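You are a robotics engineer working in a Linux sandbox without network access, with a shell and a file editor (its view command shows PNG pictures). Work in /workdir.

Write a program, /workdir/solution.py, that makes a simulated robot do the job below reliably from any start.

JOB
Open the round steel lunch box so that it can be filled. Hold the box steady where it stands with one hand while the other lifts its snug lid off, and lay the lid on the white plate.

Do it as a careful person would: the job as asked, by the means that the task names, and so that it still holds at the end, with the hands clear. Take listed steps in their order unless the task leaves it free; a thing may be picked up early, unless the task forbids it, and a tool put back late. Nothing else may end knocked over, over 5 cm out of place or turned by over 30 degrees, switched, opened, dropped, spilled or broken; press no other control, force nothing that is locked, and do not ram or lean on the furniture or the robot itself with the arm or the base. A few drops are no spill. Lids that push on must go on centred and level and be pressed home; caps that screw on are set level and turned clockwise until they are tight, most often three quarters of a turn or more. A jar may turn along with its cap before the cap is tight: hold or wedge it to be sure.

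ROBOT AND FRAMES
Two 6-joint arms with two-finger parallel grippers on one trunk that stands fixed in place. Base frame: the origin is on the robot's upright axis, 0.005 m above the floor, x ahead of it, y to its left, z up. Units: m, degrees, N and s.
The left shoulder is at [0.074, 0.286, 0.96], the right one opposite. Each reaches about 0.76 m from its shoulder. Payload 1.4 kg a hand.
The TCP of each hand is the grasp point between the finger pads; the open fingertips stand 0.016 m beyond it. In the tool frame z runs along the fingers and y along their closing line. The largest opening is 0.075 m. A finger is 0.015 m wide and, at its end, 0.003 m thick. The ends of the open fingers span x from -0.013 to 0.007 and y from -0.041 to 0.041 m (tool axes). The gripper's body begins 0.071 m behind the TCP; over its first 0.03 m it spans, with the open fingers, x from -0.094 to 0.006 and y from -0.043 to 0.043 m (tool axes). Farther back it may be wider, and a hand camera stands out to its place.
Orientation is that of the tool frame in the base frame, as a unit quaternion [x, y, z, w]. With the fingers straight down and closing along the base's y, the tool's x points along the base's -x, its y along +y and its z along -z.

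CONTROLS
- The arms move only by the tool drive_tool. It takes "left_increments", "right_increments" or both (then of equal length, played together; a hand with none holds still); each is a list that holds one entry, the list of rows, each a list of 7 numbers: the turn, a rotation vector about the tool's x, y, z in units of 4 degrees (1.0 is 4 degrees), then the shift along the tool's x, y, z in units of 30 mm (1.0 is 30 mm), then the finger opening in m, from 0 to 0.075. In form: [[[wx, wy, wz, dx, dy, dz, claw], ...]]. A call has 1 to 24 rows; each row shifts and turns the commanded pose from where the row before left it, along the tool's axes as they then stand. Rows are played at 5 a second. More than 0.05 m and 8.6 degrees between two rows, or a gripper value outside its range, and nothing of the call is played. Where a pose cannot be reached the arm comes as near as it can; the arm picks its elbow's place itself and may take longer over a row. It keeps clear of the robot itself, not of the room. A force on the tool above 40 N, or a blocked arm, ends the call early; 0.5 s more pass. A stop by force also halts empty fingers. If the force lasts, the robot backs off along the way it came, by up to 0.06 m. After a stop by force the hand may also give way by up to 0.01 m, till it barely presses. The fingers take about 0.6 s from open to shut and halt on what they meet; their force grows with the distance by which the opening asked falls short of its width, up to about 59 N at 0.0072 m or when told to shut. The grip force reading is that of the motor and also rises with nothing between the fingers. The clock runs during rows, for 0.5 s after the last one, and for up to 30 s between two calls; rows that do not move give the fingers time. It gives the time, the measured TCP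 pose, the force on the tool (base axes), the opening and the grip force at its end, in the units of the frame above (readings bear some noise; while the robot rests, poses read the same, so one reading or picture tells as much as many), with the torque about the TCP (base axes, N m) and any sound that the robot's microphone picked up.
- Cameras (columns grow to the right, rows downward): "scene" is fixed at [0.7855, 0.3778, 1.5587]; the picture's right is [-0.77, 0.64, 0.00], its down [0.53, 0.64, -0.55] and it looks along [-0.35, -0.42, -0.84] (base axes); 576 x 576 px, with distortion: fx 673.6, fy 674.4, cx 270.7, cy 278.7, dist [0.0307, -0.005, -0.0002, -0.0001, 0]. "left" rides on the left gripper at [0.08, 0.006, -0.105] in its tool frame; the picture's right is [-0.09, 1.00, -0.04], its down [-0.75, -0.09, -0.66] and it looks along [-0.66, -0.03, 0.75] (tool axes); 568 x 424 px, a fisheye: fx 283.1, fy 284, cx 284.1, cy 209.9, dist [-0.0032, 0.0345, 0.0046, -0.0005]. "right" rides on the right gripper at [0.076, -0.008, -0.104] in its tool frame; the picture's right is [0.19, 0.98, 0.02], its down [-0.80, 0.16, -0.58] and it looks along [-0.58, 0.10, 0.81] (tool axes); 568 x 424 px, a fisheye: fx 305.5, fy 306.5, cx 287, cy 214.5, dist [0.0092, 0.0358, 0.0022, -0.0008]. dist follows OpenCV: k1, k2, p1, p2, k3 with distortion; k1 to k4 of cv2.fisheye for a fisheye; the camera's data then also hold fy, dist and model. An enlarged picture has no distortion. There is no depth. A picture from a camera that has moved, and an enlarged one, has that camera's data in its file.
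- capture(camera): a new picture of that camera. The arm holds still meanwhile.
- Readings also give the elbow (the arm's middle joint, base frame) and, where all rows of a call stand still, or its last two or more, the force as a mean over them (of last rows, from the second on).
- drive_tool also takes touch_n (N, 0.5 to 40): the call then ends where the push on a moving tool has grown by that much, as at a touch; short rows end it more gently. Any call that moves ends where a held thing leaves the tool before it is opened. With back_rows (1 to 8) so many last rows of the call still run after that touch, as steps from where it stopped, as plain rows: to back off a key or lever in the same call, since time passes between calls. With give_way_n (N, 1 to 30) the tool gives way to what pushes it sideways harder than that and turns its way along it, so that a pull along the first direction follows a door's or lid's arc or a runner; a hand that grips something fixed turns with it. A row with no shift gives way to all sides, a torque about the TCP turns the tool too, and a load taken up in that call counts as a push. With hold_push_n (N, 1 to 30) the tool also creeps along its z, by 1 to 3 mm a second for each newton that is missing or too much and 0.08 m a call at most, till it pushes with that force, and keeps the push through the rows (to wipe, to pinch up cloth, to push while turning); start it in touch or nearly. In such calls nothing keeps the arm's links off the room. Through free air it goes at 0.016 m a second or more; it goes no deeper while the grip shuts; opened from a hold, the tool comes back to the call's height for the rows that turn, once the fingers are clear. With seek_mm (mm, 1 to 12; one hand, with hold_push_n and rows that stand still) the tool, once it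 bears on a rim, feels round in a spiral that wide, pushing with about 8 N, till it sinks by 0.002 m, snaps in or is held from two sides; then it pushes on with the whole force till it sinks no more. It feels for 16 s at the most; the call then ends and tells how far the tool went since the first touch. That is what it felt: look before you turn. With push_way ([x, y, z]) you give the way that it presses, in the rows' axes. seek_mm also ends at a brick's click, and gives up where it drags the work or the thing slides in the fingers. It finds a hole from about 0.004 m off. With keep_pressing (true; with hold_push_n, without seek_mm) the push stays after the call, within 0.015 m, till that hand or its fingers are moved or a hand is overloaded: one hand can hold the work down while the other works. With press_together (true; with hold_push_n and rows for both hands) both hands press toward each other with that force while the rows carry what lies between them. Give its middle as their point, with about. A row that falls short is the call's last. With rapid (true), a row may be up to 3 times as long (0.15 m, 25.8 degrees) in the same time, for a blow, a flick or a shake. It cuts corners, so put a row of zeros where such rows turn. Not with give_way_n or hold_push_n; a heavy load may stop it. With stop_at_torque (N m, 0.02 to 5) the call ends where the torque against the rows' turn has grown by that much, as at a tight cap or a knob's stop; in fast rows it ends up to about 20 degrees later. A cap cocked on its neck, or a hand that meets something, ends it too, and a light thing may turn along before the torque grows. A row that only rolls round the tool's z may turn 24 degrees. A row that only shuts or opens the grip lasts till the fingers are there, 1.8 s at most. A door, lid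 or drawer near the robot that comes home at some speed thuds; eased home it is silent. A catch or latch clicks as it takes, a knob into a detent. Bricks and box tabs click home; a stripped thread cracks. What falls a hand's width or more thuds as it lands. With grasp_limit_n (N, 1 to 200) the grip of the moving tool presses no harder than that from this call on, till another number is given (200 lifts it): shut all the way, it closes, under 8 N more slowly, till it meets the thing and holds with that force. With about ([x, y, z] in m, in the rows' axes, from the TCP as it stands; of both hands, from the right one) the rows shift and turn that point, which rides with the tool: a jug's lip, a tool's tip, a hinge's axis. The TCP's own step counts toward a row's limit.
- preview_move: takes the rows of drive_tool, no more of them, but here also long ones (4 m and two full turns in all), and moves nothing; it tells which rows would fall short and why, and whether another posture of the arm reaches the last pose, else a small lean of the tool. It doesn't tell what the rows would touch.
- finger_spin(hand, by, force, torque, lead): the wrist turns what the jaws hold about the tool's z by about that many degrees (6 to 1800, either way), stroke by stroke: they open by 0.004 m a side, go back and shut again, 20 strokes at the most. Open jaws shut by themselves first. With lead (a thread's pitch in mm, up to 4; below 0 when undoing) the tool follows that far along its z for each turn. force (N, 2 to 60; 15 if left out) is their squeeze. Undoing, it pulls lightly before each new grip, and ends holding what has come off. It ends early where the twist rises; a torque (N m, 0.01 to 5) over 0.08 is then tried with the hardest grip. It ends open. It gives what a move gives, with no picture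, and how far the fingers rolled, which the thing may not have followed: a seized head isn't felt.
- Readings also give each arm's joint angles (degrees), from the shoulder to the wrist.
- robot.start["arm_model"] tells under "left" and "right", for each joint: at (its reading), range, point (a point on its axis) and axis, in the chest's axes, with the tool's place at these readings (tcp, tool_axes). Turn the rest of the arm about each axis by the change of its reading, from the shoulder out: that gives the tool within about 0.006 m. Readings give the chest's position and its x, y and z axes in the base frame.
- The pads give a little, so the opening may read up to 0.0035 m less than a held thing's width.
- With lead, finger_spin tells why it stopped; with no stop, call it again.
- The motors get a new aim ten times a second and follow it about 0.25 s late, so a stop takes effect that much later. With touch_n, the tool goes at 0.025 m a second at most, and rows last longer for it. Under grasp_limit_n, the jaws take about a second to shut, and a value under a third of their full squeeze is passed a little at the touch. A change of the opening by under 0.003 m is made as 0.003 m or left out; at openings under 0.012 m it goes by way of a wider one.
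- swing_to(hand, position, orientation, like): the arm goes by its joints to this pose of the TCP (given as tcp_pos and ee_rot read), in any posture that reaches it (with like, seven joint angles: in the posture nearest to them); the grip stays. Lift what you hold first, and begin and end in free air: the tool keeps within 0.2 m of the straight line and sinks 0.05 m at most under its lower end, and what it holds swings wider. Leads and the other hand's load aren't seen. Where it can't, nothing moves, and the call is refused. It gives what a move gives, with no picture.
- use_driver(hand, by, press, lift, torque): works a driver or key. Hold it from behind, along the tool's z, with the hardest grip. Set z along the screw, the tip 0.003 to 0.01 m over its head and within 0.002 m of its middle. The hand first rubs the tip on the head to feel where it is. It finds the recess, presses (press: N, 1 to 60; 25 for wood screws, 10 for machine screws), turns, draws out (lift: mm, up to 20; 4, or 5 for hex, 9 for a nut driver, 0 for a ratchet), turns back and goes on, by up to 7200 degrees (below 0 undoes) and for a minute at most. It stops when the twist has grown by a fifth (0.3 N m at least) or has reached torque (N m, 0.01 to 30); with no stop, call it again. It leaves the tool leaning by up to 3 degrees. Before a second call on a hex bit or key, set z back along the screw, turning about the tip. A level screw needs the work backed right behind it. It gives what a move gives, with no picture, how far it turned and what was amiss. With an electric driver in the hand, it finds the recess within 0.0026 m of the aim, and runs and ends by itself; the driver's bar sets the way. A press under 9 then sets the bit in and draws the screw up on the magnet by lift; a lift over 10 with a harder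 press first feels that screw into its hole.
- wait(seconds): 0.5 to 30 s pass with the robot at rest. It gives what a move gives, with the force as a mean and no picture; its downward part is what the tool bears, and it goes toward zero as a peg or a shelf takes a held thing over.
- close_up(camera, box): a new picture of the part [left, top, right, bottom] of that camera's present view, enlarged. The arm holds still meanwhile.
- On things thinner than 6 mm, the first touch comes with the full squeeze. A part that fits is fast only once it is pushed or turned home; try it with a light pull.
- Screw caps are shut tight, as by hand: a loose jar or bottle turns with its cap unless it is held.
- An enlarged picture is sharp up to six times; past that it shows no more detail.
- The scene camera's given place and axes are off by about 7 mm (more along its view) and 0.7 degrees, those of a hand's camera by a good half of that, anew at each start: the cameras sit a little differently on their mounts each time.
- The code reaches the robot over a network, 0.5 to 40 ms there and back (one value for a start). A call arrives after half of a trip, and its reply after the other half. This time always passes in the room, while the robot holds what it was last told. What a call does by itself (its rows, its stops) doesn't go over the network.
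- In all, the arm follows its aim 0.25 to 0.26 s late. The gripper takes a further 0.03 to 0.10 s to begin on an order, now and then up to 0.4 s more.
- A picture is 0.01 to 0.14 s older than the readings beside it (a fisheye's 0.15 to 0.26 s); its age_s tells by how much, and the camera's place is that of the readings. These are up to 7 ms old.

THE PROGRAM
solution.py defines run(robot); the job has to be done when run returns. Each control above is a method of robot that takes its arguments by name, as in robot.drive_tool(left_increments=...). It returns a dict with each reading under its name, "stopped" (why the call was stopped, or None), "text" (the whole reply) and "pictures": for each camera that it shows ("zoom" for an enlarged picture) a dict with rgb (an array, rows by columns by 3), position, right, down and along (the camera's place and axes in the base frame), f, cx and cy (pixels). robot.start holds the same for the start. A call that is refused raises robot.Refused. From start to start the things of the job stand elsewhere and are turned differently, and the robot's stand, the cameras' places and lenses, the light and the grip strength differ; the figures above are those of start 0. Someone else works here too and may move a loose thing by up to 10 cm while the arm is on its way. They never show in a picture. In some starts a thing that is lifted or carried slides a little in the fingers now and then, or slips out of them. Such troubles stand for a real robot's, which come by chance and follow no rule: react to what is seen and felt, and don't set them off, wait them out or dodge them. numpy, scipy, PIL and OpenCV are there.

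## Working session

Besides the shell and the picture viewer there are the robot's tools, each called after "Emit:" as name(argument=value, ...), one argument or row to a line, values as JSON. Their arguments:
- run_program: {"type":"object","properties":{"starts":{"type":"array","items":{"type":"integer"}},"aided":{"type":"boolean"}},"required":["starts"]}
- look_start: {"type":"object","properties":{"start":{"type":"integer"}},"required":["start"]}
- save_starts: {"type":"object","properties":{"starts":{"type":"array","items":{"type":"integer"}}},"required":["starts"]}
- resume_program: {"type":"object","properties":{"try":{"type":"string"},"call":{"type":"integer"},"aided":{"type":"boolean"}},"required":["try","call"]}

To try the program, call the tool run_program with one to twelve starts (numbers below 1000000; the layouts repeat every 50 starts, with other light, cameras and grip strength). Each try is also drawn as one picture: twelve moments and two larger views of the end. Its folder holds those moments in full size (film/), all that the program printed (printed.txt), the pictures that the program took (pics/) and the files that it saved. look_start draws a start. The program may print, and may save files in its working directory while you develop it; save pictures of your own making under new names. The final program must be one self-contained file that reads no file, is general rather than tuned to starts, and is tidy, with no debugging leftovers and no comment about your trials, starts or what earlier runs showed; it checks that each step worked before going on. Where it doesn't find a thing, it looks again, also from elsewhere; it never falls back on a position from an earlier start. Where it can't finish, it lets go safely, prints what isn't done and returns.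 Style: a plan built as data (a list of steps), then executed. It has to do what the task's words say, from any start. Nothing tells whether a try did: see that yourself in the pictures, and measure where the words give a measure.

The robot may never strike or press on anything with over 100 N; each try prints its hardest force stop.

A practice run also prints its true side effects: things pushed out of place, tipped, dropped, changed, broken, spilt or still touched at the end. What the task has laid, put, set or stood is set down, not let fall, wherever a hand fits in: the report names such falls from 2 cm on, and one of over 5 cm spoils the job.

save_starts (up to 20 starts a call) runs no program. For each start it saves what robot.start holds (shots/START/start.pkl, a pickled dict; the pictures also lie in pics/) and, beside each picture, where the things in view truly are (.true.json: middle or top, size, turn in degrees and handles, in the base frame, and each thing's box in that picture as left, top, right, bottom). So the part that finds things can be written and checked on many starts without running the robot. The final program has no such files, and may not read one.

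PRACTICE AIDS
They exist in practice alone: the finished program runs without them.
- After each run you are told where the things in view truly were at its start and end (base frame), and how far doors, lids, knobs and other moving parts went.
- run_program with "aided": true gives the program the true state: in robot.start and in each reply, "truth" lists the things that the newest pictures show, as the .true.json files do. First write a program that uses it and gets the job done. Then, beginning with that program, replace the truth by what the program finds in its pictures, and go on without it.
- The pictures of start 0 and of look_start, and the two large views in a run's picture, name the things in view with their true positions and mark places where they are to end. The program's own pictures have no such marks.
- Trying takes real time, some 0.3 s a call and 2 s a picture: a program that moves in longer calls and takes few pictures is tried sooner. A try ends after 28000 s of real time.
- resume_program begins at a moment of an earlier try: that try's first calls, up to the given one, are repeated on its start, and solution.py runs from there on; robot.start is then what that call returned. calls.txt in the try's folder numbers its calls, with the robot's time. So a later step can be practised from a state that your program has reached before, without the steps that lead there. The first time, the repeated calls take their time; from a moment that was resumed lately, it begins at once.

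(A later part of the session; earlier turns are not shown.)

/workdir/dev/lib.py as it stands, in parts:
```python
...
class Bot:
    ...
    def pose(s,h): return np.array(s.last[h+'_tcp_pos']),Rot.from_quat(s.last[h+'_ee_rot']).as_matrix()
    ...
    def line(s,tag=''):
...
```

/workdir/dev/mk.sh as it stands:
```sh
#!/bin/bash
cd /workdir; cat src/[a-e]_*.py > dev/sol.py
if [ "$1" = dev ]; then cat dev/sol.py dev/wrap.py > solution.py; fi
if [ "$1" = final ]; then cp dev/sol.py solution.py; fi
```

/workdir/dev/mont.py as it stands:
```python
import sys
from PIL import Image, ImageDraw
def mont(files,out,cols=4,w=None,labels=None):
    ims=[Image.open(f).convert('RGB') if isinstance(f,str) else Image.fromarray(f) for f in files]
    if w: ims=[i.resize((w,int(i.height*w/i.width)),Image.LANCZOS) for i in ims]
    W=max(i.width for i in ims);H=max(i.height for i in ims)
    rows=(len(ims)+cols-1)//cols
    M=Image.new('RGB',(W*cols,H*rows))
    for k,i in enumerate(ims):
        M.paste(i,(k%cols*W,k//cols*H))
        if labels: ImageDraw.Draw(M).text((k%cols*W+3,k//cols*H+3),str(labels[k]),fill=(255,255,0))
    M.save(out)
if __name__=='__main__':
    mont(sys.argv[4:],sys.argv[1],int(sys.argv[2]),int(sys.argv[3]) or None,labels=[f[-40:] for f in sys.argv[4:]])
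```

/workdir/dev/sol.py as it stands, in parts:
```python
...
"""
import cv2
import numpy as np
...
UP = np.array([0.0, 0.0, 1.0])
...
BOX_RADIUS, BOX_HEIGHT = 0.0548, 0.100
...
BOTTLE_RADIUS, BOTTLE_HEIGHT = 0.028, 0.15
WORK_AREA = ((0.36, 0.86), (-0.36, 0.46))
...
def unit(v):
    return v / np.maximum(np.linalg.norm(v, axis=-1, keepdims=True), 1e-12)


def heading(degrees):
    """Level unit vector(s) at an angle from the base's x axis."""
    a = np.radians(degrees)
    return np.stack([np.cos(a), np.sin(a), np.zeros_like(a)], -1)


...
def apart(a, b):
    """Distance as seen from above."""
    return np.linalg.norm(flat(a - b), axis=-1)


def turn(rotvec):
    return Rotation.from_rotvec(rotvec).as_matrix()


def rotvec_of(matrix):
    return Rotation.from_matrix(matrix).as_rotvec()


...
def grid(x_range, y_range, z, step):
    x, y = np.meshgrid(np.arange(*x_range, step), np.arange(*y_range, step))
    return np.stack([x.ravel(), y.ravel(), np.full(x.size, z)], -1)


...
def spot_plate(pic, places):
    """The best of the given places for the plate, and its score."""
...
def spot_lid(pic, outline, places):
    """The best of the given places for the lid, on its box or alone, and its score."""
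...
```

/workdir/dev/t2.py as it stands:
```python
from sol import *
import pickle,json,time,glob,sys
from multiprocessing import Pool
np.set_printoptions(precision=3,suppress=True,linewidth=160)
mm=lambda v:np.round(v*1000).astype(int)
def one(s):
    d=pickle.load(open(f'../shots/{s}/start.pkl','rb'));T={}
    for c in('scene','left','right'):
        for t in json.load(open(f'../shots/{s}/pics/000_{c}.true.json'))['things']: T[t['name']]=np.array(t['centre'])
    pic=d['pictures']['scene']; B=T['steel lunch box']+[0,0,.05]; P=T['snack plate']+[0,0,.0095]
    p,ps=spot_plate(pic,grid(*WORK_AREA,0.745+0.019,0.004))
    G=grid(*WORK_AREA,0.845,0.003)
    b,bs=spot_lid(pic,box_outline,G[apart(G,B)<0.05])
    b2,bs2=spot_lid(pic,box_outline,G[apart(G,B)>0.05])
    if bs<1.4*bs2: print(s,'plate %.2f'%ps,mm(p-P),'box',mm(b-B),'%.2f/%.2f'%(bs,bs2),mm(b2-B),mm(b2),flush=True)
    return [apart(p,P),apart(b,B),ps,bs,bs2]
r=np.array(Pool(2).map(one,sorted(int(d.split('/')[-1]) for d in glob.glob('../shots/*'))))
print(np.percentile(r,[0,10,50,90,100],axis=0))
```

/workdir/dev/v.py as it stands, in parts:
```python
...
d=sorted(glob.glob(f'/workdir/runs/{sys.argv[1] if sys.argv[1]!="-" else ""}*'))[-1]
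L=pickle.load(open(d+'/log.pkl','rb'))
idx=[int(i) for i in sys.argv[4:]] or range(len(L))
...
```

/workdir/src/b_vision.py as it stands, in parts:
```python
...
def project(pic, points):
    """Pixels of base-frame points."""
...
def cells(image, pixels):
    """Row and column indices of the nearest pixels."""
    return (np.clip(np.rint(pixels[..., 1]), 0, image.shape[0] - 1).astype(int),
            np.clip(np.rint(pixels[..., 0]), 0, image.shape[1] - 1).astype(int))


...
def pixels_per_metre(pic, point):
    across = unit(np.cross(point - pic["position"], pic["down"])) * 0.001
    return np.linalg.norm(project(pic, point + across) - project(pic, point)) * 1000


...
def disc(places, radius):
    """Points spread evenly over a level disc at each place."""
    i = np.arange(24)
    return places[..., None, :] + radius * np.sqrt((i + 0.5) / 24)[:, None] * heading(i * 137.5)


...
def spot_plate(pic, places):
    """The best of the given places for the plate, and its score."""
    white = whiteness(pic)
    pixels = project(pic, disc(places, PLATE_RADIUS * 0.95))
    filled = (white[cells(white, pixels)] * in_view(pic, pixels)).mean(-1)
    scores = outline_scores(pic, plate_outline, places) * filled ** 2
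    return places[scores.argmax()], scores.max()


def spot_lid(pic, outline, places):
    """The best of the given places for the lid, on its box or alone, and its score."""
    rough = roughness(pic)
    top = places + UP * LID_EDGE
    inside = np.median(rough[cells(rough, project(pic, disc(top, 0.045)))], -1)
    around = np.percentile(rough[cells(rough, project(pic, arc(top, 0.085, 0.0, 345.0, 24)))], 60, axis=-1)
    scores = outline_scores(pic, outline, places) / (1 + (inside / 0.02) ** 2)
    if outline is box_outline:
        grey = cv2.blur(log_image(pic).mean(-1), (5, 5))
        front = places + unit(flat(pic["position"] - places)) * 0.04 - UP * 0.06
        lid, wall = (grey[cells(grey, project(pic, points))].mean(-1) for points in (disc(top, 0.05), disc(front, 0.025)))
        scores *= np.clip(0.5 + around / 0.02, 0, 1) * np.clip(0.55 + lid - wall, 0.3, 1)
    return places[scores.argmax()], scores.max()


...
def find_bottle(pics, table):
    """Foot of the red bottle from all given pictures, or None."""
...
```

View /workdir/dev/m1.png

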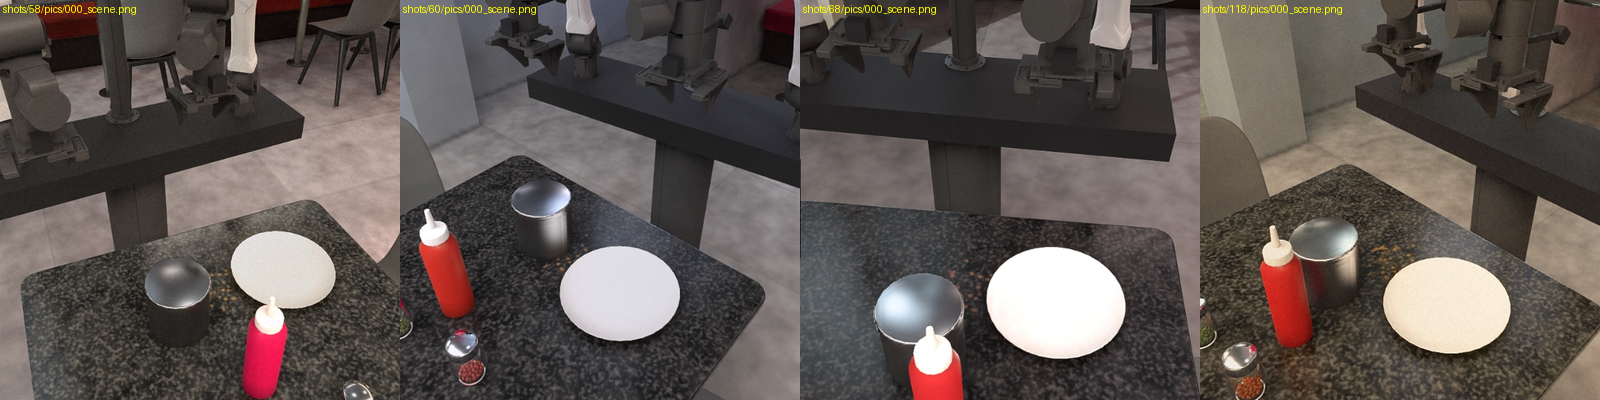

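```bash
cd /workdir/src; python3 - <<'E'
s=open('b_vision.py').read()
a=s.index('        front = places + unit'); b=s.index('    return places[scores.argmax()], scores.max()\n\n\ndef edge_profiles')
s=s[:a]+'''        lid = grey[cells(grey, project(pic, disc(top, 0.05)))].mean(-1)
        wall = np.percentile(grey[cells(grey, project(pic, disc(places - UP * 0.08, 0.05)))], 20, axis=-1)
        scores *= np.clip(0.5 + around / 0.02, 0, 1) * np.clip(0.5 + lid - wall, 0.5, 1)
'''+s[b:]
open('b_vision.py','w').write(s)
E
cat > c_motion.py <<'E'
# ---------------------------------------------------------------------- arms

JOINTS = [0, 1, 3, 4, 5, 6]
STIFFNESS = np.radians([80.0, 80.0, 80.0, 14.0, 14.0, 14.0])  # N m a degree
FRICTION_LAG = np.array([0.55, 0.8, 0.5, 0.5, 0.5, 0.4])      # degrees, first guess
WIDE_OPEN = 0.075
TIP = np.array([0.004, 0.0, 0.016])                           # tool frame


class Arm:
    """Model and state of one arm. A pose is (position, axes)."""

    def __init__(self, start, name):
        model = start["arm_model"][name]
        chest, origin = np.array(start["chest axes"]).T, np.array(start["chest position"])
        self.name = name
        self.home = np.array(model["at"])[JOINTS]
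        self.low, self.high = np.array(model["range"])[JOINTS].T
        self.points = np.array(model["point"])[JOINTS] @ chest.T + origin
        self.axes = unit(np.array(model["axis"])[JOINTS] @ chest.T)
        self.tool = chest @ model["tcp"] + origin, turn(rotvec_of(chest @ np.array(model["tool_axes"]).T))
        self.read(start)
        self.command = self.pose
        self.claw = min(self.width, WIDE_OPEN)
        self.lag = np.array([-FRICTION_LAG, FRICTION_LAG])
        self.camera = (start["pictures"][name]["position"] - self.pose[0]) @ self.pose[1]

    def read(self, reply):
        self.pose = (np.array(reply[f"{self.name}_tcp_pos"]),
                     Rotation.from_quat(reply[f"{self.name}_ee_rot"]).as_matrix())
        self.width = reply[f"{self.name}_grip_width"]
        self.joints = self.solve(self.pose, np.array(reply[f"{self.name}_joint angles"])[JOINTS], -2.0)[0]

    def chain(self, joints):
        """Tool pose, and a point and the direction of each joint's axis."""
        turned, moved, points, axes = np.eye(3), np.zeros(3), [], []
        for step, point, axis in zip(turn(self.axes * np.radians(joints - self.home)[:, None]), self.points, self.axes):
            points.append(turned @ point + moved)
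            axes.append(turned @ axis)
            turned, moved = turned @ step, turned @ (point - step @ point) + moved
        return (turned @ self.tool[0] + moved, turned @ self.tool[1]), np.array(points), np.array(axes)

    def solve(self, pose, joints, margin=0.5):
        """Joints nearest to the pose, beginning with the given ones, and the miss in m."""
        for _ in range(40):
            (position, axes), points, directions = self.chain(joints)
            miss = np.r_[pose[0] - position, 0.2 * rotvec_of(pose[1] @ axes.T)]
            jacobian = np.vstack([np.cross(directions, position - points).T, 0.2 * directions.T])
            pull = jacobian.T @ miss
            jacobian[:, (joints <= self.low + margin) & (pull < 0) | (joints >= self.high - margin) & (pull > 0)] = 0
            damping = 1e-5 + 0.02 * np.linalg.norm(miss)
            step = np.degrees(np.linalg.solve(jacobian.T @ jacobian + damping * np.eye(6), jacobian.T @ miss))
            largest = np.abs(step).max()
            if largest < 0.005:
                break
            joints = np.clip(joints + step * min(1.0, 20.0 / largest), self.low + margin, self.high - margin)
        return joints, np.linalg.norm(miss)

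    def line_to(self, pose, speed):
        """Joints along a straight way from the present pose, a row's length apart."""
        shift, rotvec = pose[0] - self.pose[0], rotvec_of(pose[1] @ self.pose[1].T)
        length = max(np.linalg.norm(shift), 0.15 * np.linalg.norm(rotvec))
        path = [self.joints]
        for s in eased(length / speed):
            path.append(self.solve((self.pose[0] + s * shift, turn(s * rotvec) @ self.pose[1]), path[-1])[0])
        return np.array(path)

    def sweep_to(self, joints):
        """Joints turning evenly from the present ones to the given ones."""
        shares = np.r_[0.0, eased(np.abs(joints - self.joints).max() / 25.0)]
        return self.joints + shares[:, None] * (joints - self.joints)

    def lead(self, path):
        """Aims for a path, each as far ahead as the joint's friction holds it back."""
        way = np.clip((path[-1] - path[0]) / 0.12, -1, 1)
        steps = np.diff(path, axis=0)
        way = np.where(np.abs(steps) > 0.05, np.sign(steps), way)
        if len(way) > 2:
            way[-1] = way[-2]
        return path[1:] + self.lag.mean(0) + way * (self.lag[1] - self.lag[0]) / 2

    def learn_lag(self, path, aim):
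        """After a move through free air, note how far each joint stayed behind."""
        way = np.sign(aim - path[-1] - self.lag.mean(0))
        for j in np.flatnonzero(np.abs(path[-1] - path[0]) > 0.12):
            lag = np.clip(way[j] * (aim[j] - self.joints[j]), -0.3, 2.2)
            self.lag[int(way[j] > 0), j] = way[j] * lag
        self.lag.sort(axis=0)

    def strain(self, force, point):
        """How far the joints must be aimed past their places to push at a point."""
        _, points, axes = self.chain(self.joints)
        return np.cross(axes, point - points) @ force / STIFFNESS

    def rows(self, aims, claws):
        """Rows for drive_tool that take the command through these joint aims."""
        rows = []
        for aim, claw in zip(aims, claws):
            position, axes = self.command if aim is None else self.chain(aim)[0]
            shift, rotvec = position - self.command[0], rotvec_of(self.command[1].T @ axes)
            parts = 1 + int(max(np.linalg.norm(shift) / 0.045, np.degrees(np.linalg.norm(rotvec)) / 8.0))
            for part in range(parts):
                along = shift @ self.command[1] @ turn(rotvec * part / parts)
                rows.append([*(np.degrees(rotvec) / 4 / parts).tolist(), *(along / 0.03 / parts).tolist(), float(claw)])
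            self.command, self.claw = (position, axes), claw
        return rows


def eased(seconds):
    """Shares of a way, one for each row, with a soft start and end."""
    count = max(3, int(np.ceil(5 * seconds)))
    return 0.5 - 0.5 * np.cos(np.pi * np.arange(1, count + 1) / count)


class Rig:
    """The robot's two arms and its cameras."""

    def __init__(self, robot):
        self.robot = robot
        self.left, self.right = Arm(robot.start, "left"), Arm(robot.start, "right")

    def play(self, aims=None, claws=None, rows=1, **options):
        """Play joint aims and finger openings, by arm. Gives why it was stopped, or None."""
        aims, claws = aims or {}, claws or {}
        count = max([rows, *map(len, aims.values())])
        plan = {}
        for arm in {**aims, **claws}:
            own = list(aims.get(arm, []))
            openings = np.linspace(arm.claw, claws.get(arm, arm.claw), count + 1)[1:]
            plan[arm] = arm.rows(own + [None] * (count - len(own)), np.clip(openings, 0, WIDE_OPEN))
        count = max(map(len, plan.values()))
        for arm, own in plan.items():
            own += [[0.0] * 6 + [own[-1][6]]] * (count - len(own))
        for first in range(0, count, 24):
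            reply = self.robot.drive_tool(
                **{f"{arm.name}_increments": [own[first:first + 24]] for arm, own in plan.items()}, **options)
            self.left.read(reply)
            self.right.read(reply)
            if reply["stopped"]:
                for arm in plan:
                    arm.command = arm.pose
                return reply["stopped"]
        return None

    def glide(self, poses, claws=None, speed=0.06, free=True, **options):
        """Move straight to the poses; free says that nothing is touched on the way."""
        paths = {arm: arm.line_to(pose, speed) for arm, pose in poses.items()}
        aims = {arm: arm.lead(path) for arm, path in paths.items()}
        stopped = self.play(aims, claws, **options)
        if free and not stopped:
            for arm in poses:
                arm.learn_lag(paths[arm], aims[arm][-1])
        return stopped

    def reach(self, poses, claws=None, speed=0.06, within=0.0015):
        """Glide through free air and make up what is missing."""
        for _ in range(4):
            stopped = self.glide(poses, claws, speed)
            poses = {arm: pose for arm, pose in poses.items()
                     if np.linalg.norm(arm.pose[0] - pose[0]) > within
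                     or np.linalg.norm(rotvec_of(arm.pose[1] @ pose[1].T)) > within / 0.1}
            if stopped or not poses:
                break
        return stopped

    def picture(self, camera):
        return self.robot.capture(camera=camera)["pictures"][camera]

    def enlarged(self, camera, pic, centre, radius):
        """A close-up of a ball about centre, from the camera that took pic."""
        size = np.array(pic["rgb"].shape[1::-1])
        half = min(radius * pixels_per_metre(pic, centre), size.min() / 2 - 1)
        middle = np.clip(project(pic, centre), half, size - half)
        box = [int(v) for v in (*(middle - half), *(middle + half))]
        return self.robot.close_up(camera=camera, box=box)["pictures"]["zoom"]


E
cat > d_plan.py <<'E'
# ------------------------------------------------------------ where hands go

HOLD_PITCH, HOLD_DEPTH = 20.0, 0.018    # holding hand: degrees down, m under the rim
PRY_PITCH, PRY_DEPTH = -3.0, 0.010      # lid hand while it pries
PINCH_PITCH = 14.0
STAND_OFF = 0.035
HOVER = 0.09


def level_axes(way, pitch):
    """Tool along a heading and pitched down, with a level closing line."""
    y = heading(way + 90.0)
    z = turn(y * np.radians(pitch)) @ heading(way)
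    return np.column_stack([np.cross(y, z), y, z])


def upright_axes(way, pitch):
    """The same with one finger above the other, and the camera to the right."""
    return level_axes(way, pitch) @ turn([0.0, 0.0, -np.pi / 2])


@dataclass
class Sighting:
    """The box as one camera has it; each hand goes by what its own camera sees."""
    centre: np.ndarray
    tilt: np.ndarray = field(default_factory=lambda: np.zeros(3))

    def tip_at(self, offset, axes):
        """Tool pose with the middle of the fingertips at an offset from the centre."""
        lean = turn(self.tilt)
        return self.centre + lean @ (offset - axes @ TIP), lean @ axes


@dataclass
class Stance:
    """Headings (degrees) of the push across the box and of the two hands."""
    push: float
    lid_way: float
    lid_lean: float
    hold_way: float

    def holder(self, box, gap=0.0, rise=0.0, opening=WIDE_OPEN):
        back = np.sqrt(BOX_RADIUS ** 2 - opening ** 2 / 4) + gap
        return box.tip_at(UP * (rise - HOLD_DEPTH) - heading(self.hold_way) * back,
                          level_axes(self.hold_way, HOLD_PITCH))

    def lifter(self, box, gap=0.0, height=-PRY_DEPTH, pitch=PRY_PITCH):
        axes = (turn(heading(self.push + 90.0) * np.radians(pitch))
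                @ turn(heading(self.push) * np.radians(-self.lid_lean)) @ upright_axes(self.lid_way, 0.0))
        return box.tip_at(UP * height - heading(self.push) * BOX_RADIUS - heading(self.lid_way) * gap, axes)


def clearance(pose, opening, bottle):
    """Gap between a hand's outline and the bottle, seen from above."""
    if bottle is None:
        return 1.0
    outline = [(x, side * (opening / 2 + thick), z) for side in (1, -1)
               for z, thick, back in ((0.016, 0.003, 0.0), (-0.015, 0.012, -0.025), (-0.045, 0.02, -0.055),
                                      (-0.07, 0.03, -0.095), (-0.1, 0.02, -0.09))
               for x in (0.007, back / 2, back)]
    outline += [(x, y, z) for z in (-0.13, -0.17, -0.21) for x in (-0.085, 0.0) for y in (-0.04, 0.04)]
    return apart(np.array(outline) @ pose[1].T + pose[0], bottle).min() - BOTTLE_RADIUS


def posture(arm, pose, seed=None):
    """Joints for a pose and a cost that grows as they near their limits."""
    seed = np.array([15.0, 60.0, 80.0, -30.0, 50.0, 90.0 if arm.name == "left" else -30.0]) if seed is None else seed
    joints, miss = arm.solve(pose, seed)
    room = np.minimum(joints - arm.low, arm.high - joints)
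    return joints, 1000 * miss + 3 * (np.maximum(1 - room / [10, 8, 35, 8, 22, 8], 0) ** 2).sum()


def choose_stance(lifter, holder, centre, bottle):
    """The most nearly opposed pair of hand poses that is in reach and clear of the bottle."""
    box = Sighting(centre)

    def cost_of(arm, pose, opening):
        return posture(arm, pose)[1] + 6 * max(1 - clearance(pose, opening, bottle) / 0.045, 0) ** 2

    hold_costs = {way: cost_of(holder, Stance(0, 0, 0, way).holder(box), WIDE_OPEN)
                  for way in np.arange(45.0, 111.0, 5.0)}
    best, least = None, np.inf
    for askew, lean, push in product((20.0, 10.0, 30.0, 40.0), (0.0, 8.0, 16.0), np.arange(-120.0, -49.0, 5.0)):
        hold_cost, hold_way = min((cost + ((push + 180 - way) / 20) ** 2, way) for way, cost in hold_costs.items())
        cost = hold_cost + ((askew - 18) / 20) ** 2 + (lean / 16) ** 2 + ((push + 88) / 60) ** 2
        if cost < least:
            stance = Stance(push, push + askew, lean, hold_way)
            cost += cost_of(lifter, stance.lifter(box), 0.0) + 0.1 * posture(lifter, stance.lifter(box, STAND_OFF))[1]
            if cost < least:
                best, least = stance, cost
    return best, least


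E
sed -i 's/^import cv2/from dataclasses import dataclass, field\nfrom itertools import product\n\nimport cv2/' a_head.py
cd ../dev; ./mk.sh; cat > t3.py <<'E'
from sol import *
import pickle,json,time,glob,sys
np.set_printoptions(precision=0,suppress=True,linewidth=160)
for s in range(30):
    d=pickle.load(open(f'../shots/{s}/start.pkl','rb'));T={}
    for c in('scene','left','right'):
        for t in json.load(open(f'../shots/{s}/pics/000_{c}.true.json'))['things']: T[t['name']]=np.array(t['centre'])
    B=T['steel lunch box']+[0,0,.05]
    k=find_bottle(d['pictures'].values(),0.745)
    L,R=Arm(d,'left'),Arm(d,'right');t0=time.time()
    st,c=choose_stance(L,R,B,k); S=Sighting(B)
    print(s,B[:2]*1000,np.array(list(st.__dict__.values())),'c%.1f'%c,posture(L,st.lifter(S))[0][1:],posture(R,st.holder(S))[0][1:],'clr %.0f'%(1000*clearance(st.lifter(S),0,k)),R.camera*1000)
print(time.time()-t0)
E
python3 t3.py; sed -i 's/G\[apart(G,B)>0.05\]/G[(apart(G,B)>0.05)\&(apart(G,p)>0.12)]/' t2.py;  OMP_NUM_THREADS=1 OPENBLAS_NUM_THREADS=1 python3 t2.py
```

```text
0 [601. -83.] [-95. -75.   0.  85.] c0.1 [ 90.  49. -55.  30.  96.] [ 65.  56.  39.  21. -69.] clr 177 [  77.   -8. -102.]
1 [ 646. -147.] [-90. -60.   0.  75.] c0.9 [ 93.  40. -47.  51.  94.] [ 65.  55.  32.  23. -60.] clr 78 [  87.  -13. -104.]
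2 [672.  19.] [-90. -60.   0.  75.] c0.9 [ 91.  48. -53.  35.  95.] [ 74.  44.  10.  34. -33.] clr 47 [  88.  -13. -106.]
3 [620. -35.] [-90. -60.   0.  85.] c0.4 [ 80.  73. -67.  41.  94.] [ 68.  50.  31.  23. -57.] clr 44 [  84.  -14. -107.]
4 [634. -73.] [-90. -70.   0.  80.] c0.3 [ 90.  45. -51.  33.  95.] [ 65.  55.  27.  24. -55.] clr 88 [  81.   -4. -105.]
5 [705. -54.] [-80. -50.   0.  70.] c2.7 [ 88.  48. -50.  53.  93.] [ 75.  37.  17.  33. -35.] clr 40 [  85.  -14. -105.]
6 [610. -32.] [-95. -75.   0.  85.] c0.0 [ 88.  51. -57.  24.  97.] [ 64.  56.  28.  24. -56.] clr 89 [  83.   -4. -104.]
7 [533.  45.] [-90. -70.   8.  90.] c0.3 [ 68.  98. -76.  21.  99.] [ 52.  81.   8.  26. -47.] clr 163 [  77.   -2. -102.]
8 [530. -96.] [-100.  -80.    0.   80.] c0.1 [ 81.  73. -69.  27.  96.] [ 44.  98.   9.  23. -59.] clr 105 [  81.   -4. -108.]
9 [665.  55.] [-90. -60.   0.  75.] c1.0 [ 85.  57. -57.  31.  96.] [ 73.  44.   8.  37. -29.] clr 39 [  81.   -7. -103.]
10 [548. -39.] [-95. -75.   0.  85.] c0.0 [ 78.  80. -74.  26.  97.] [ 50.  86.  12.  24. -56.] clr 191 [  84.   -6. -104.]
11 [717. -53.] [-80. -50.   0.  65.] c5.0 [ 94.  37. -44.  53.  93.] [ 73.  44.   7.  37. -29.] clr 22 [  85.   -4. -102.]
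12 [566. -14.] [-90. -70.   0.  90.] c0.0 [ 77.  82. -75.  28.  96.] [ 60.  66.  28.  22. -62.] clr 70 [  81.   -2. -102.]
13 [622. -61.] [-90. -70.   0.  85.] c0.1 [ 86.  55. -56.  32.  95.] [ 70.  44.  41.  22. -63.] clr 42 [  86.   -9. -106.]
14 [ 580. -152.] [-95. -75.   0.  85.] c0.1 [ 87.  52. -54.  37.  95.] [ 65.  51.  64.  20. -91.] clr 97 [  87.   -9. -103.]
15 [610. -19.] [-95. -75.   0.  85.] c0.0 [ 90.  51. -58.  23.  98.] [ 65.  57.  23.  24. -53.] clr 99 [  83.   -8. -106.]
16 [507.   3.] [-95. -75.   8.  85.] c0.3 [ 68.  99. -77.  22.  99.] [ 42. 100.  -5.  27. -44.] clr 118 [  79.   -3. -104.]
17 [601.  26.] [-90. -70.   0.  90.] c0.0 [ 81.  70. -68.  24.  97.] [ 71.  45.  31.  24. -55.] clr 88 [  78.   -9. -102.]
18 [613.  69.] [-85. -65.   0.  85.] c0.3 [ 78.  76. -70.  24.  97.] [ 69.  50.  14.  30. -39.] clr 70 [  81.   -4. -104.]
19 [ 656. -114.] [-90. -60.   0.  75.] c0.9 [ 92.  42. -48.  48.  94.] [ 66.  54.  25.  25. -52.] clr 104 [  85.  -12. -107.]
20 [675.  49.] [-95. -65.   0.  75.] c0.9 [100.  27. -42.  26.  97.] [ 78.  35.  12.  36. -30.] clr 90 [  79.  -10. -103.]
21 [576. -21.] [-95. -75.   0.  85.] c0.0 [ 82.  69. -68.  24.  97.] [ 57.  75.  14.  25. -53.] clr 70 [  81.  -11. -106.]
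22 [688. -39.] [-75. -45.   0.  75.] c3.4 [ 82.  67. -62.  58.  93.] [ 78.  33.  23.  30. -40.] clr 30 [  84.   -4. -107.]
23 [653. -73.] [-95. -65.   0.  80.] c0.4 [ 96.  35. -46.  38.  95.] [ 73.  41.  33.  24. -55.] clr 113 [  89.   -2. -107.]
24 [581. -51.] [-95. -75.   0.  85.] c0.0 [ 83.  65. -65.  27.  97.] [ 58.  71.  23.  23. -60.] clr 116 [  78.  -14. -104.]
25 [ 572. -128.] [-100.  -80.    0.   80.] c0.1 [ 92.  45. -53.  29.  96.] [ 53.  79.  28.  21. -69.] clr 70 [  86.  -14. -106.]
26 [662.  12.] [-95. -65.   0.  80.] c0.5 [ 93.  41. -49.  30.  96.] [ 77.  34.  23.  29. -40.] clr 65 [  82.  -12. -106.]
27 [594. -21.] [-95. -75.   0.  85.] c0.0 [ 85.  61. -63.  23.  98.] [ 60.  66.  19.  24. -53.] clr 76 [  89.   -6. -107.]
28 [542.  27.] [-90. -70.   8.  90.] c0.3 [ 72.  93. -75.  24.  99.] [ 55.  78.  11.  25. -51.] clr 153 [  85.   -4. -105.]
29 [602.  30.] [-90. -70.   0.  90.] c0.0 [ 82.  69. -68.  23.  98.] [ 72.  44.  31.  24. -54.] clr 120 [  86.   -3. -104.]
0.08030009269714355
58 plate 0.71 [ -2 -10   6] box [-11   0   5] 0.29/0.22 [ 16 390   5] [546 294 845]
118 plate 0.80 [ 5  6 -7] box [ 8  6 -8] 0.31/0.27 [ -76 -231   -8] [ 537 -162  845]
[[0.003 0.003 0.484 0.291 0.148]
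 [0.005 0.006 0.621 0.353 0.16 ]
 [0.01  0.011 0.783 0.466 0.19 ]
 [0.02  0.024 0.831 0.553 0.233]
 [0.037 0.03  0.851 0.605 0.334]]
```

```bash
cd /workdir; cat > dev/wrap.py <<'E'


# ===== development wrapper =====
import pickle as _pk, inspect as _ins, traceback as _tb
np.set_printoptions(precision=3,suppress=True,linewidth=160)
_f=lambda v,k=1000:','.join(f'{x*k:.0f}' for x in v)
class _Spy:
    def __init__(s,r):
        s._r=r;s.start=r.start;s.Refused=r.Refused;s.log=[];s.truth={};s.last=r.start;s.out=open('trace.txt','w');s.n=0;s._note(r.start)
    def _note(s,r):
        for t in r.get('truth') or []: s.truth[t['name']]=t
    def things(s):
        return ' '.join(f"{n.split()[-1]} {_f(t['centre'])} y{t['yaw']:.0f} t{t['tilt']}" for n,t in s.truth.items() if 'lunch' in n)
    def __getattr__(s,name):
        def call(**kw):
            r=getattr(s._r,name)(**kw);s._note(r);s.n+=1
            tag='/'.join([f.function for f in _ins.stack(0)[1:8] if f.function not in('play','glide','reach','picture','enlarged','run','_run','<module>','call','carry_out')][:2][::-1])
            if name in('capture','close_up'):
                pic=list(r['pictures'].values())[0];pic['_i']=len(s.log)
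                s.log.append(dict(tag=tag,cam=kw['camera'],pic=pic,truth=dict(s.truth),fits=[],read={k:v for k,v in s.last.items() if k not in('pictures','text','truth','arm_model')}))
                print(s.n,tag,'PIC',len(s.log)-1,kw['camera'],s.things(),file=s.out,flush=True)
            elif 'clock' in r:
                s.last=r
                print(s.n,tag,f"t{r['clock']:.0f}",' | '.join(f"{h[0].upper()} {_f(r[h+'_tcp_pos'])} F {_f(r[h+'_contact_force'],1)} w{r[h+'_grip_width']*1000:.1f} g{r[h+'_grip_force']:.0f}" for h in('left','right')),r['stopped'] or '',file=s.out,flush=True)
                if r['stopped']: print('  [stop]',s.n,tag,r['stopped'][:90])
            return r
        return call
_fit=fit_outline
def fit_outline(pic,outline,centre,*a,**k):
    r=_fit(pic,outline,centre,*a,**k)
    if '_i' in pic:
        _spy.log[pic['_i']]['fits'].append((outline.__name__,centre,a,k,r))
        print('     fit',outline.__name__,_f(r[0]),'moved',_f(r[0]-centre),'tilt',np.degrees(r[1][:2]).round(1),'score %.2f'%r[2],file=_spy.out,flush=True)
    return r
def dbg(*a): print('     ',*a,file=_spy.out,flush=True)
_run=run
def run(robot):
    global _spy
    _spy=_Spy(robot)
    try: _run(_spy)
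    except Exception: print(_tb.format_exc()[-900:])
    _pk.dump(_spy.log,open('log.pkl','wb'))
E
cat > src/e_job.py <<'E'
def run(robot):
    rig=Rig(robot); L,R=rig.left,rig.right
    pic=robot.start['pictures']['scene']
    plate,_=spot_plate(pic,grid(*WORK_AREA,0.745+0.019,0.004))
    G=grid(*WORK_AREA,0.845,0.003)
    b,_=spot_lid(pic,box_outline,G[apart(G,plate)>0.12])
    bottle=find_bottle(robot.start['pictures'].values(),0.745)
    st,c=choose_stance(L,R,b,bottle); box=Sighting(b)
    aims={}
    for arm,pose in((L,st.lifter(box,0.05,HOVER,10.0)),(R,st.holder(box,0.05,HOVER))):
        aims[arm]=arm.lead(arm.sweep_to(posture(arm,pose)[0]))
    rig.play(aims,{L:0.0})
    rig.picture('scene')
    def look(arm,box,shift,lean):
        pic=rig.picture(arm.name)
        c,t,s=fit_outline(pic,box_outline,box.centre,shift,lean,box.tilt)
        z=rig.enlarged(arm.name,pic,c-UP*0.04,0.1)
        fit_outline(z,box_outline,c,0.005,2,t)
        return Sighting(c,t)
    bl=look(L,box,0.025,4)
    rig.reach({L:st.lifter(bl,STAND_OFF),R:st.holder(Sighting(bl.centre),STAND_OFF)},speed=0.08)
    br=look(R,Sighting(bl.centre),0.015,4)
    bl=look(L,bl,0.012,4)
    rig.reach({L:st.lifter(bl,0.012),R:st.holder(br,0.012)})
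    dbg(_f(L.pose[0]-st.lifter(bl,0.012)[0]),_f(R.pose[0]-st.holder(br,0.012)[0]),L.lag.round(1).tolist(),R.lag.round(1).tolist())
    br=look(R,br,0.006,2)
    bl=look(L,bl,0.006,2)
    pic=rig.picture('left');rig.enlarged('left',pic,L.pose[0]+L.pose[1]@TIP,0.03)
E
cat > dev/vf.py <<'E'
import sys,pickle,glob,os
sys.path.insert(0,os.path.dirname(__file__))
from mont import mont
import sol
from sol import *
def draw(e,fits=None):
    pic=e['pic'];im=pic['rgb'].copy()
    for name,c0,a,k,(c,t,s) in (e['fits'] if fits is None else fits)[-1:]:
        A=turn(t)
        for P,_,_ in getattr(sol,name)((pic['position']-c)@A,np.zeros(3),16):
            for u in project(pic,P@A.T+c):
                if np.abs(u).max()<3000: cv2.circle(im,(int(round(u[0])),int(round(u[1]))),2,(0,255,0),-1)
        cv2.putText(im,'%.2f'%s,(5,50),0,0.8,(0,255,255),2)
    return im
def load(r): return pickle.load(open(sorted(glob.glob(f'/workdir/runs/{int(r):03d}_*'))[-1]+'/log.pkl','rb'))
if __name__=='__main__':
    # vf.py cols width run:i,j run:i
    ims=[];lab=[]
    for a in sys.argv[3:]:
        rs,idx=a.split(':')
        rs=range(int(rs.split('-')[0]),int(rs.split('-')[-1])+1)
        for r in rs:
            L=load(r)
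            for i in (map(int,idx.split(',')) if idx else range(len(L))):
                if i<len(L): ims.append(draw(L[i]));lab.append(f"{r}:{i} {L[i]['tag']}")
    mont(ims,'/workdir/dev/m1.png',int(sys.argv[1]),int(sys.argv[2]),labels=lab)
E
dev/mk.sh dev
```

```text
(no output)
```

Emit:
run_program(
  starts=[0,7,11,22],
  aided=true,
)

```text
start 0: the program ran to its end; ended at 17 s after 20 calls; force stops 0; side effects: none; picture: runs/014_start0/film.png
truly, at the start (base frame, m): steel lunch box middle [0.601, -0.083, 0.79], turned -58.0 degrees; snack plate middle [0.572, 0.115, 0.749], turned -5.0 degrees; lunch box lid middle [0.601, -0.083, 0.848], turned -58.0 degrees
truly, at the end (base frame, m): steel lunch box middle [0.601, -0.083, 0.79], turned -58.0 degrees; snack plate middle [0.572, 0.115, 0.749], turned -5.0 degrees; lunch box lid middle [0.601, -0.083, 0.848], turned -58.0 degrees; ketchup bottle middle [0.832, -0.095, 0.82], turned 19.0 degrees; nozzle cap middle [0.832, -0.095, 0.927], turned 19.0 degrees; jar cap middle [0.875, -0.168, 0.813], turned 170.0 degrees; jar cap middle [0.893, 0.005, 0.813], turned 48.0 degrees; oregano jar middle [0.875, -0.168, 0.771], turned 170.0 degrees; chilli flakes jar middle [0.893, 0.005, 0.771], turned 48.0 degrees; spoon middle [0.943, -0.104, 0.823], turned -134.0 degrees; fork middle [0.954, -0.057, 0.824], turned 106.0 degrees; cutlery holder middle [0.962, -0.084, 0.797], turned -34.0 degrees

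start 7: the program ran to its end; ended at 17 s after 21 calls; force stops 0; side effects: none; picture: runs/014_start7/film.png
truly, at the start (base frame, m): steel lunch box middle [0.533, 0.045, 0.804], turned 81.0 degrees; snack plate middle [0.491, 0.248, 0.763], turned 5.0 degrees; lunch box lid middle [0.533, 0.045, 0.862], turned 81.0 degrees
truly, at the end (base frame, m): steel lunch box middle [0.533, 0.045, 0.804], turned 81.0 degrees; snack plate middle [0.491, 0.248, 0.763], turned 5.0 degrees; lunch box lid middle [0.533, 0.045, 0.862], turned 81.0 degrees; ketchup bottle middle [0.747, 0.087, 0.834], turned 36.0 degrees; nozzle cap middle [0.747, 0.087, 0.941], turned 36.0 degrees; jar cap middle [0.811, 0.196, 0.827], turned 25.0 degrees; chilli flakes jar middle [0.811, 0.196, 0.785], turned 25.0 degrees; jar cap middle [0.831, 0.061, 0.827], turned 150.0 degrees; oregano jar middle [0.831, 0.061, 0.785], turned 150.0 degrees; fork middle [0.88, 0.151, 0.838], turned 144.0 degrees; spoon middle [0.9, 0.108, 0.838], turned -95.0 degrees; cutlery holder middle [0.903, 0.135, 0.811], turned 5.0 degrees; spoon middle [0.927, 0.146, 0.838], turned 25.0 degrees

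start 11: the program ran to its end; ended at 21 s after 23 calls; force stops 0; side effects: none; picture: runs/014_start11/film.png
truly, at the start (base frame, m): steel lunch box middle [0.717, -0.053, 0.799], turned 0.0 degrees; snack plate middle [0.614, 0.139, 0.759], turned -4.0 degrees
truly, at the end (base frame, m): steel lunch box middle [0.717, -0.053, 0.799], turned 0.0 degrees; snack plate middle [0.614, 0.139, 0.759], turned -4.0 degrees; ketchup bottle middle [0.758, 0.058, 0.829], turned -2.0 degrees; lunch box lid middle [0.717, -0.053, 0.858], turned 0.0 degrees; nozzle cap middle [0.758, 0.058, 0.936], turned -2.0 degrees; jar cap middle [0.824, 0.001, 0.823], turned -122.0 degrees; oregano jar middle [0.824, 0.001, 0.78], turned -122.0 degrees; jar cap middle [0.86, 0.139, 0.823], turned 61.0 degrees; chilli flakes jar middle [0.86, 0.139, 0.78], turned 61.0 degrees; fork middle [0.92, 0.057, 0.833], turned 149.0 degrees; spoon middle [0.944, 0.015, 0.833], turned -90.0 degrees; cutlery holder middle [0.944, 0.042, 0.807], turned 10.0 degrees; spoon middle [0.968, 0.056, 0.833], turned 30.0 degrees; fan of folded napkins middle [1.026, 0.094, 0.81], turned 91.0 degrees; napkin holder middle [1.034, 0.071, 0.79], turned 91.0 degrees; fan of folded napkins middle [1.042, 0.048, 0.815], turned 91.0 degrees

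start 22: the program ran to its end; ended at 22 s after 23 calls; force stops 0; side effects: none; picture: runs/014_start22/film.png
truly, at the start (base frame, m): steel lunch box middle [0.688, -0.039, 0.791], turned 80.0 degrees; snack plate middle [0.506, 0.218, 0.75], turned 4.0 degrees; lunch box lid middle [0.688, -0.039, 0.849], turned 80.0 degrees; nozzle cap middle [0.726, 0.071, 0.928], turned -60.0 degrees
truly, at the end (base frame, m): steel lunch box middle [0.688, -0.039, 0.791], turned 80.0 degrees; snack plate middle [0.506, 0.218, 0.75], turned 4.0 degrees; lunch box lid middle [0.688, -0.039, 0.849], turned 80.0 degrees; ketchup bottle middle [0.726, 0.071, 0.821], turned -60.0 degrees; nozzle cap middle [0.726, 0.071, 0.928], turned -60.0 degrees; jar cap middle [0.813, 0.026, 0.814], turned -178.0 degrees; oregano jar middle [0.813, 0.026, 0.772], turned -178.0 degrees; jar cap middle [0.837, 0.156, 0.814], turned 125.0 degrees; chilli flakes jar middle [0.837, 0.156, 0.772], turned 125.0 degrees; fork middle [0.894, 0.096, 0.825], turned 154.0 degrees; spoon middle [0.922, 0.056, 0.825], turned -85.0 degrees; cutlery holder middle [0.92, 0.084, 0.798], turned 15.0 degrees; spoon middle [0.942, 0.099, 0.825], turned 35.0 degrees; fan of folded napkins middle [1.001, 0.123, 0.801], turned 94.0 degrees; napkin holder middle [1.01, 0.101, 0.781], turned 94.0 degrees; fan of folded napkins middle [1.02, 0.078, 0.806], turned 94.0 degrees
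```

```bash
cd /workdir; python3 - <<'E'
s=open('dev/vf.py').read()
a=s.index('def load')
s=s[:a]+'''def runs(r):
    n,_,st=r.partition('s')
    return sorted(glob.glob(f'/workdir/runs/{int(n):03d}_start{st or "*"}'),key=lambda d:int(d.split('start')[-1]))
def load(d): return pickle.load(open(d+'/log.pkl','rb'))
if __name__=='__main__':
    # vf.py cols width 14s7:1,2 14:tag
    ims=[];lab=[]
    for a in sys.argv[3:]:
        rs,idx=a.split(':')
        for d in runs(rs):
            L=load(d)
            I=[]
            for k in (idx.split(',') if idx else map(str,range(len(L)))):
                if k.lstrip('-').isdigit(): I.append(int(k))
                else:
                    t,_,n=k.partition('#'); m=[i for i,e in enumerate(L) if t in e['tag']]
                    I+= m if not n else m[int(n):][:1]
            for i in I:
                if i<len(L): ims.append(draw(L[i]));lab.append(f"{d.split('/')[-1]}:{i} {L[i]['tag']}")
    mont(ims,'/workdir/dev/m1.png',int(sys.argv[1]),int(sys.argv[2]),labels=lab)
'''
open('dev/vf.py','w').write(s)
E
python3 dev/vf.py 6 300 14:1,3,5,6,8,10; grep -v '^[0-9]* *t\|PIC' runs/014_start{0,22}/trace.txt -h
```

```text
1 _run_module_as_main/_run_code t7 L 597,36,941 F -4,0,0 w0.0 g45 | R 594,-193,928 F 2,0,1 w75.1 g0 
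     fit box_outline 609,-79,835 moved 6,8,-10 tilt [ 3.6 -1.2] score 0.45
     fit box_outline 607,-79,835 moved -1,1,1 tilt [ 4.6 -2.1] score 0.35
5 _run_code t9 L 602,21,831 F -11,3,7 w0.0 g45 | R 600,-165,826 F 1,-1,3 w75.1 g0 
6 _run_code t10 L 606,29,829 F -6,-0,4 w0.0 g46 | R 600,-169,821 F 0,1,1 w75.1 g0 
7 _run_code t12 L 605,27,829 F 5,-0,-4 w0.0 g45 | R 600,-166,823 F 5,-3,-2 w75.1 g0 
8 _run_code t13 L 601,26,828 F 4,-2,-4 w0.0 g45 | R 602,-170,826 F 6,-1,-1 w75.1 g0 
     fit box_outline 598,-82,842 moved -11,-3,8 tilt [0.5 2.4] score 0.44
     fit box_outline 598,-84,843 moved 0,-2,1 tilt [1.2 2.5] score 0.37
     fit box_outline 601,-83,841 moved -8,-4,7 tilt [ 3.1 -1.8] score 0.39
     fit box_outline 600,-83,841 moved -1,0,-0 tilt [ 3.  -2.8] score 0.39
13 _run_code t15 L 603,1,835 F -0,-1,0 w0.0 g46 | R 592,-147,834 F 10,-3,-2 w75.1 g0 
14 _run_code t16 L 603,1,834 F -11,3,6 w0.0 g46 | R 592,-147,834 F 5,-2,-2 w75.1 g0 
      0,1,-1 1,0,1 [[-0.3, -1.0, -0.2, -0.7, -0.6, 0.1], [0.2, 0.7, 0.6, 0.2, 0.3, 0.4]] [[-0.3, -1.2, -0.6, -0.7, -0.4, -0.2], [0.1, 0.4, 0.7, 0.6, 0.3, 0.4]]
     fit box_outline 598,-81,843 moved 0,1,1 tilt [0.9 2.9] score 0.46
     fit box_outline 597,-81,843 moved -0,-0,-0 tilt [1.  2.9] score 0.43
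     fit box_outline 601,-84,840 moved 0,-1,-1 tilt [ 4.4 -2.1] score 0.40
     fit box_outline 601,-83,841 moved -1,1,1 tilt [ 3.2 -2.7] score 0.39
1 _run_module_as_main/_run_code t8 L 635,70,937 F 0,-1,2 w3.0 g0 | R 668,-140,928 F -2,0,1 w75.0 g0 
2 _run_module_as_main/_run_code t11 L 636,70,938 F 1,-0,2 w0.0 g43 | R 668,-140,928 F -2,-1,2 w75.0 g0 
     fit box_outline 696,-50,860 moved 3,-14,15 tilt [0.3 0.8] score 0.34
     fit box_outline 695,-49,860 moved -0,1,0 tilt [0.4 0.7] score 0.32
6 _run_code t13 L 647,40,851 F -3,2,3 w0.0 g42 | R 673,-131,850 F -2,1,1 w75.0 g0 
7 _run_code t14 L 649,46,849 F 3,-1,-2 w0.0 g42 | R 674,-140,856 F 9,0,-2 w75.0 g0 
8 _run_code t15 L 648,42,849 F -6,1,4 w0.0 g42 | R 671,-135,849 F -9,-0,0 w75.0 g0 
9 _run_code t16 L 648,42,850 F -4,2,3 w0.0 g43 | R 672,-136,845 F -13,0,2 w75.0 g0 
     fit box_outline 695,-28,870 moved -0,21,10 tilt [ 1.  -4.8] score 0.39
     fit box_outline 696,-29,872 moved 1,-0,3 tilt [ 2.5 -6. ] score 0.42
     fit box_outline 689,-49,855 moved -7,0,-5 tilt [0.1 1.5] score 0.37
     fit box_outline 688,-48,855 moved -1,1,-0 tilt [-0.5  1.8] score 0.32
14 _run_code t18 L 656,26,846 F -5,2,3 w0.0 g42 | R 676,-92,848 F 16,1,-3 w75.0 g0 
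15 _run_code t19 L 659,27,845 F -4,0,2 w0.0 g42 | R 681,-92,862 F 14,0,-3 w75.0 g0 
16 _run_code t20 L 657,26,844 F 2,0,0 w0.0 g42 | R 678,-92,856 F 5,-0,1 w75.0 g0 
17 _run_code t22 L 657,26,844 F 2,0,0 w0.0 g43 | R 679,-94,858 F -16,-1,1 w75.0 g0 
      -0,-0,-0 0,-2,-0 [[-0.2, -0.8, -0.4, -0.3, -0.5, -0.4], [0.1, 0.8, 0.3, 0.3, 0.2, 0.3]] [[-0.2, -0.7, -0.3, -0.3, -0.5, -0.4], [0.2, 0.5, 0.1, 0.2, 0.2, 0.2]]
     fit box_outline 692,-28,865 moved -3,0,-5 tilt [ 1.3 -5.2] score 0.45
     fit box_outline 692,-26,864 moved -1,2,-1 tilt [ 1.5 -5.3] score 0.41
     fit box_outline 685,-47,857 moved -4,3,2 tilt [-0.9 -0.8] score 0.44
     fit box_outline 685,-47,856 moved 0,-0,-0 tilt [-0.5 -0.8] score 0.40
```

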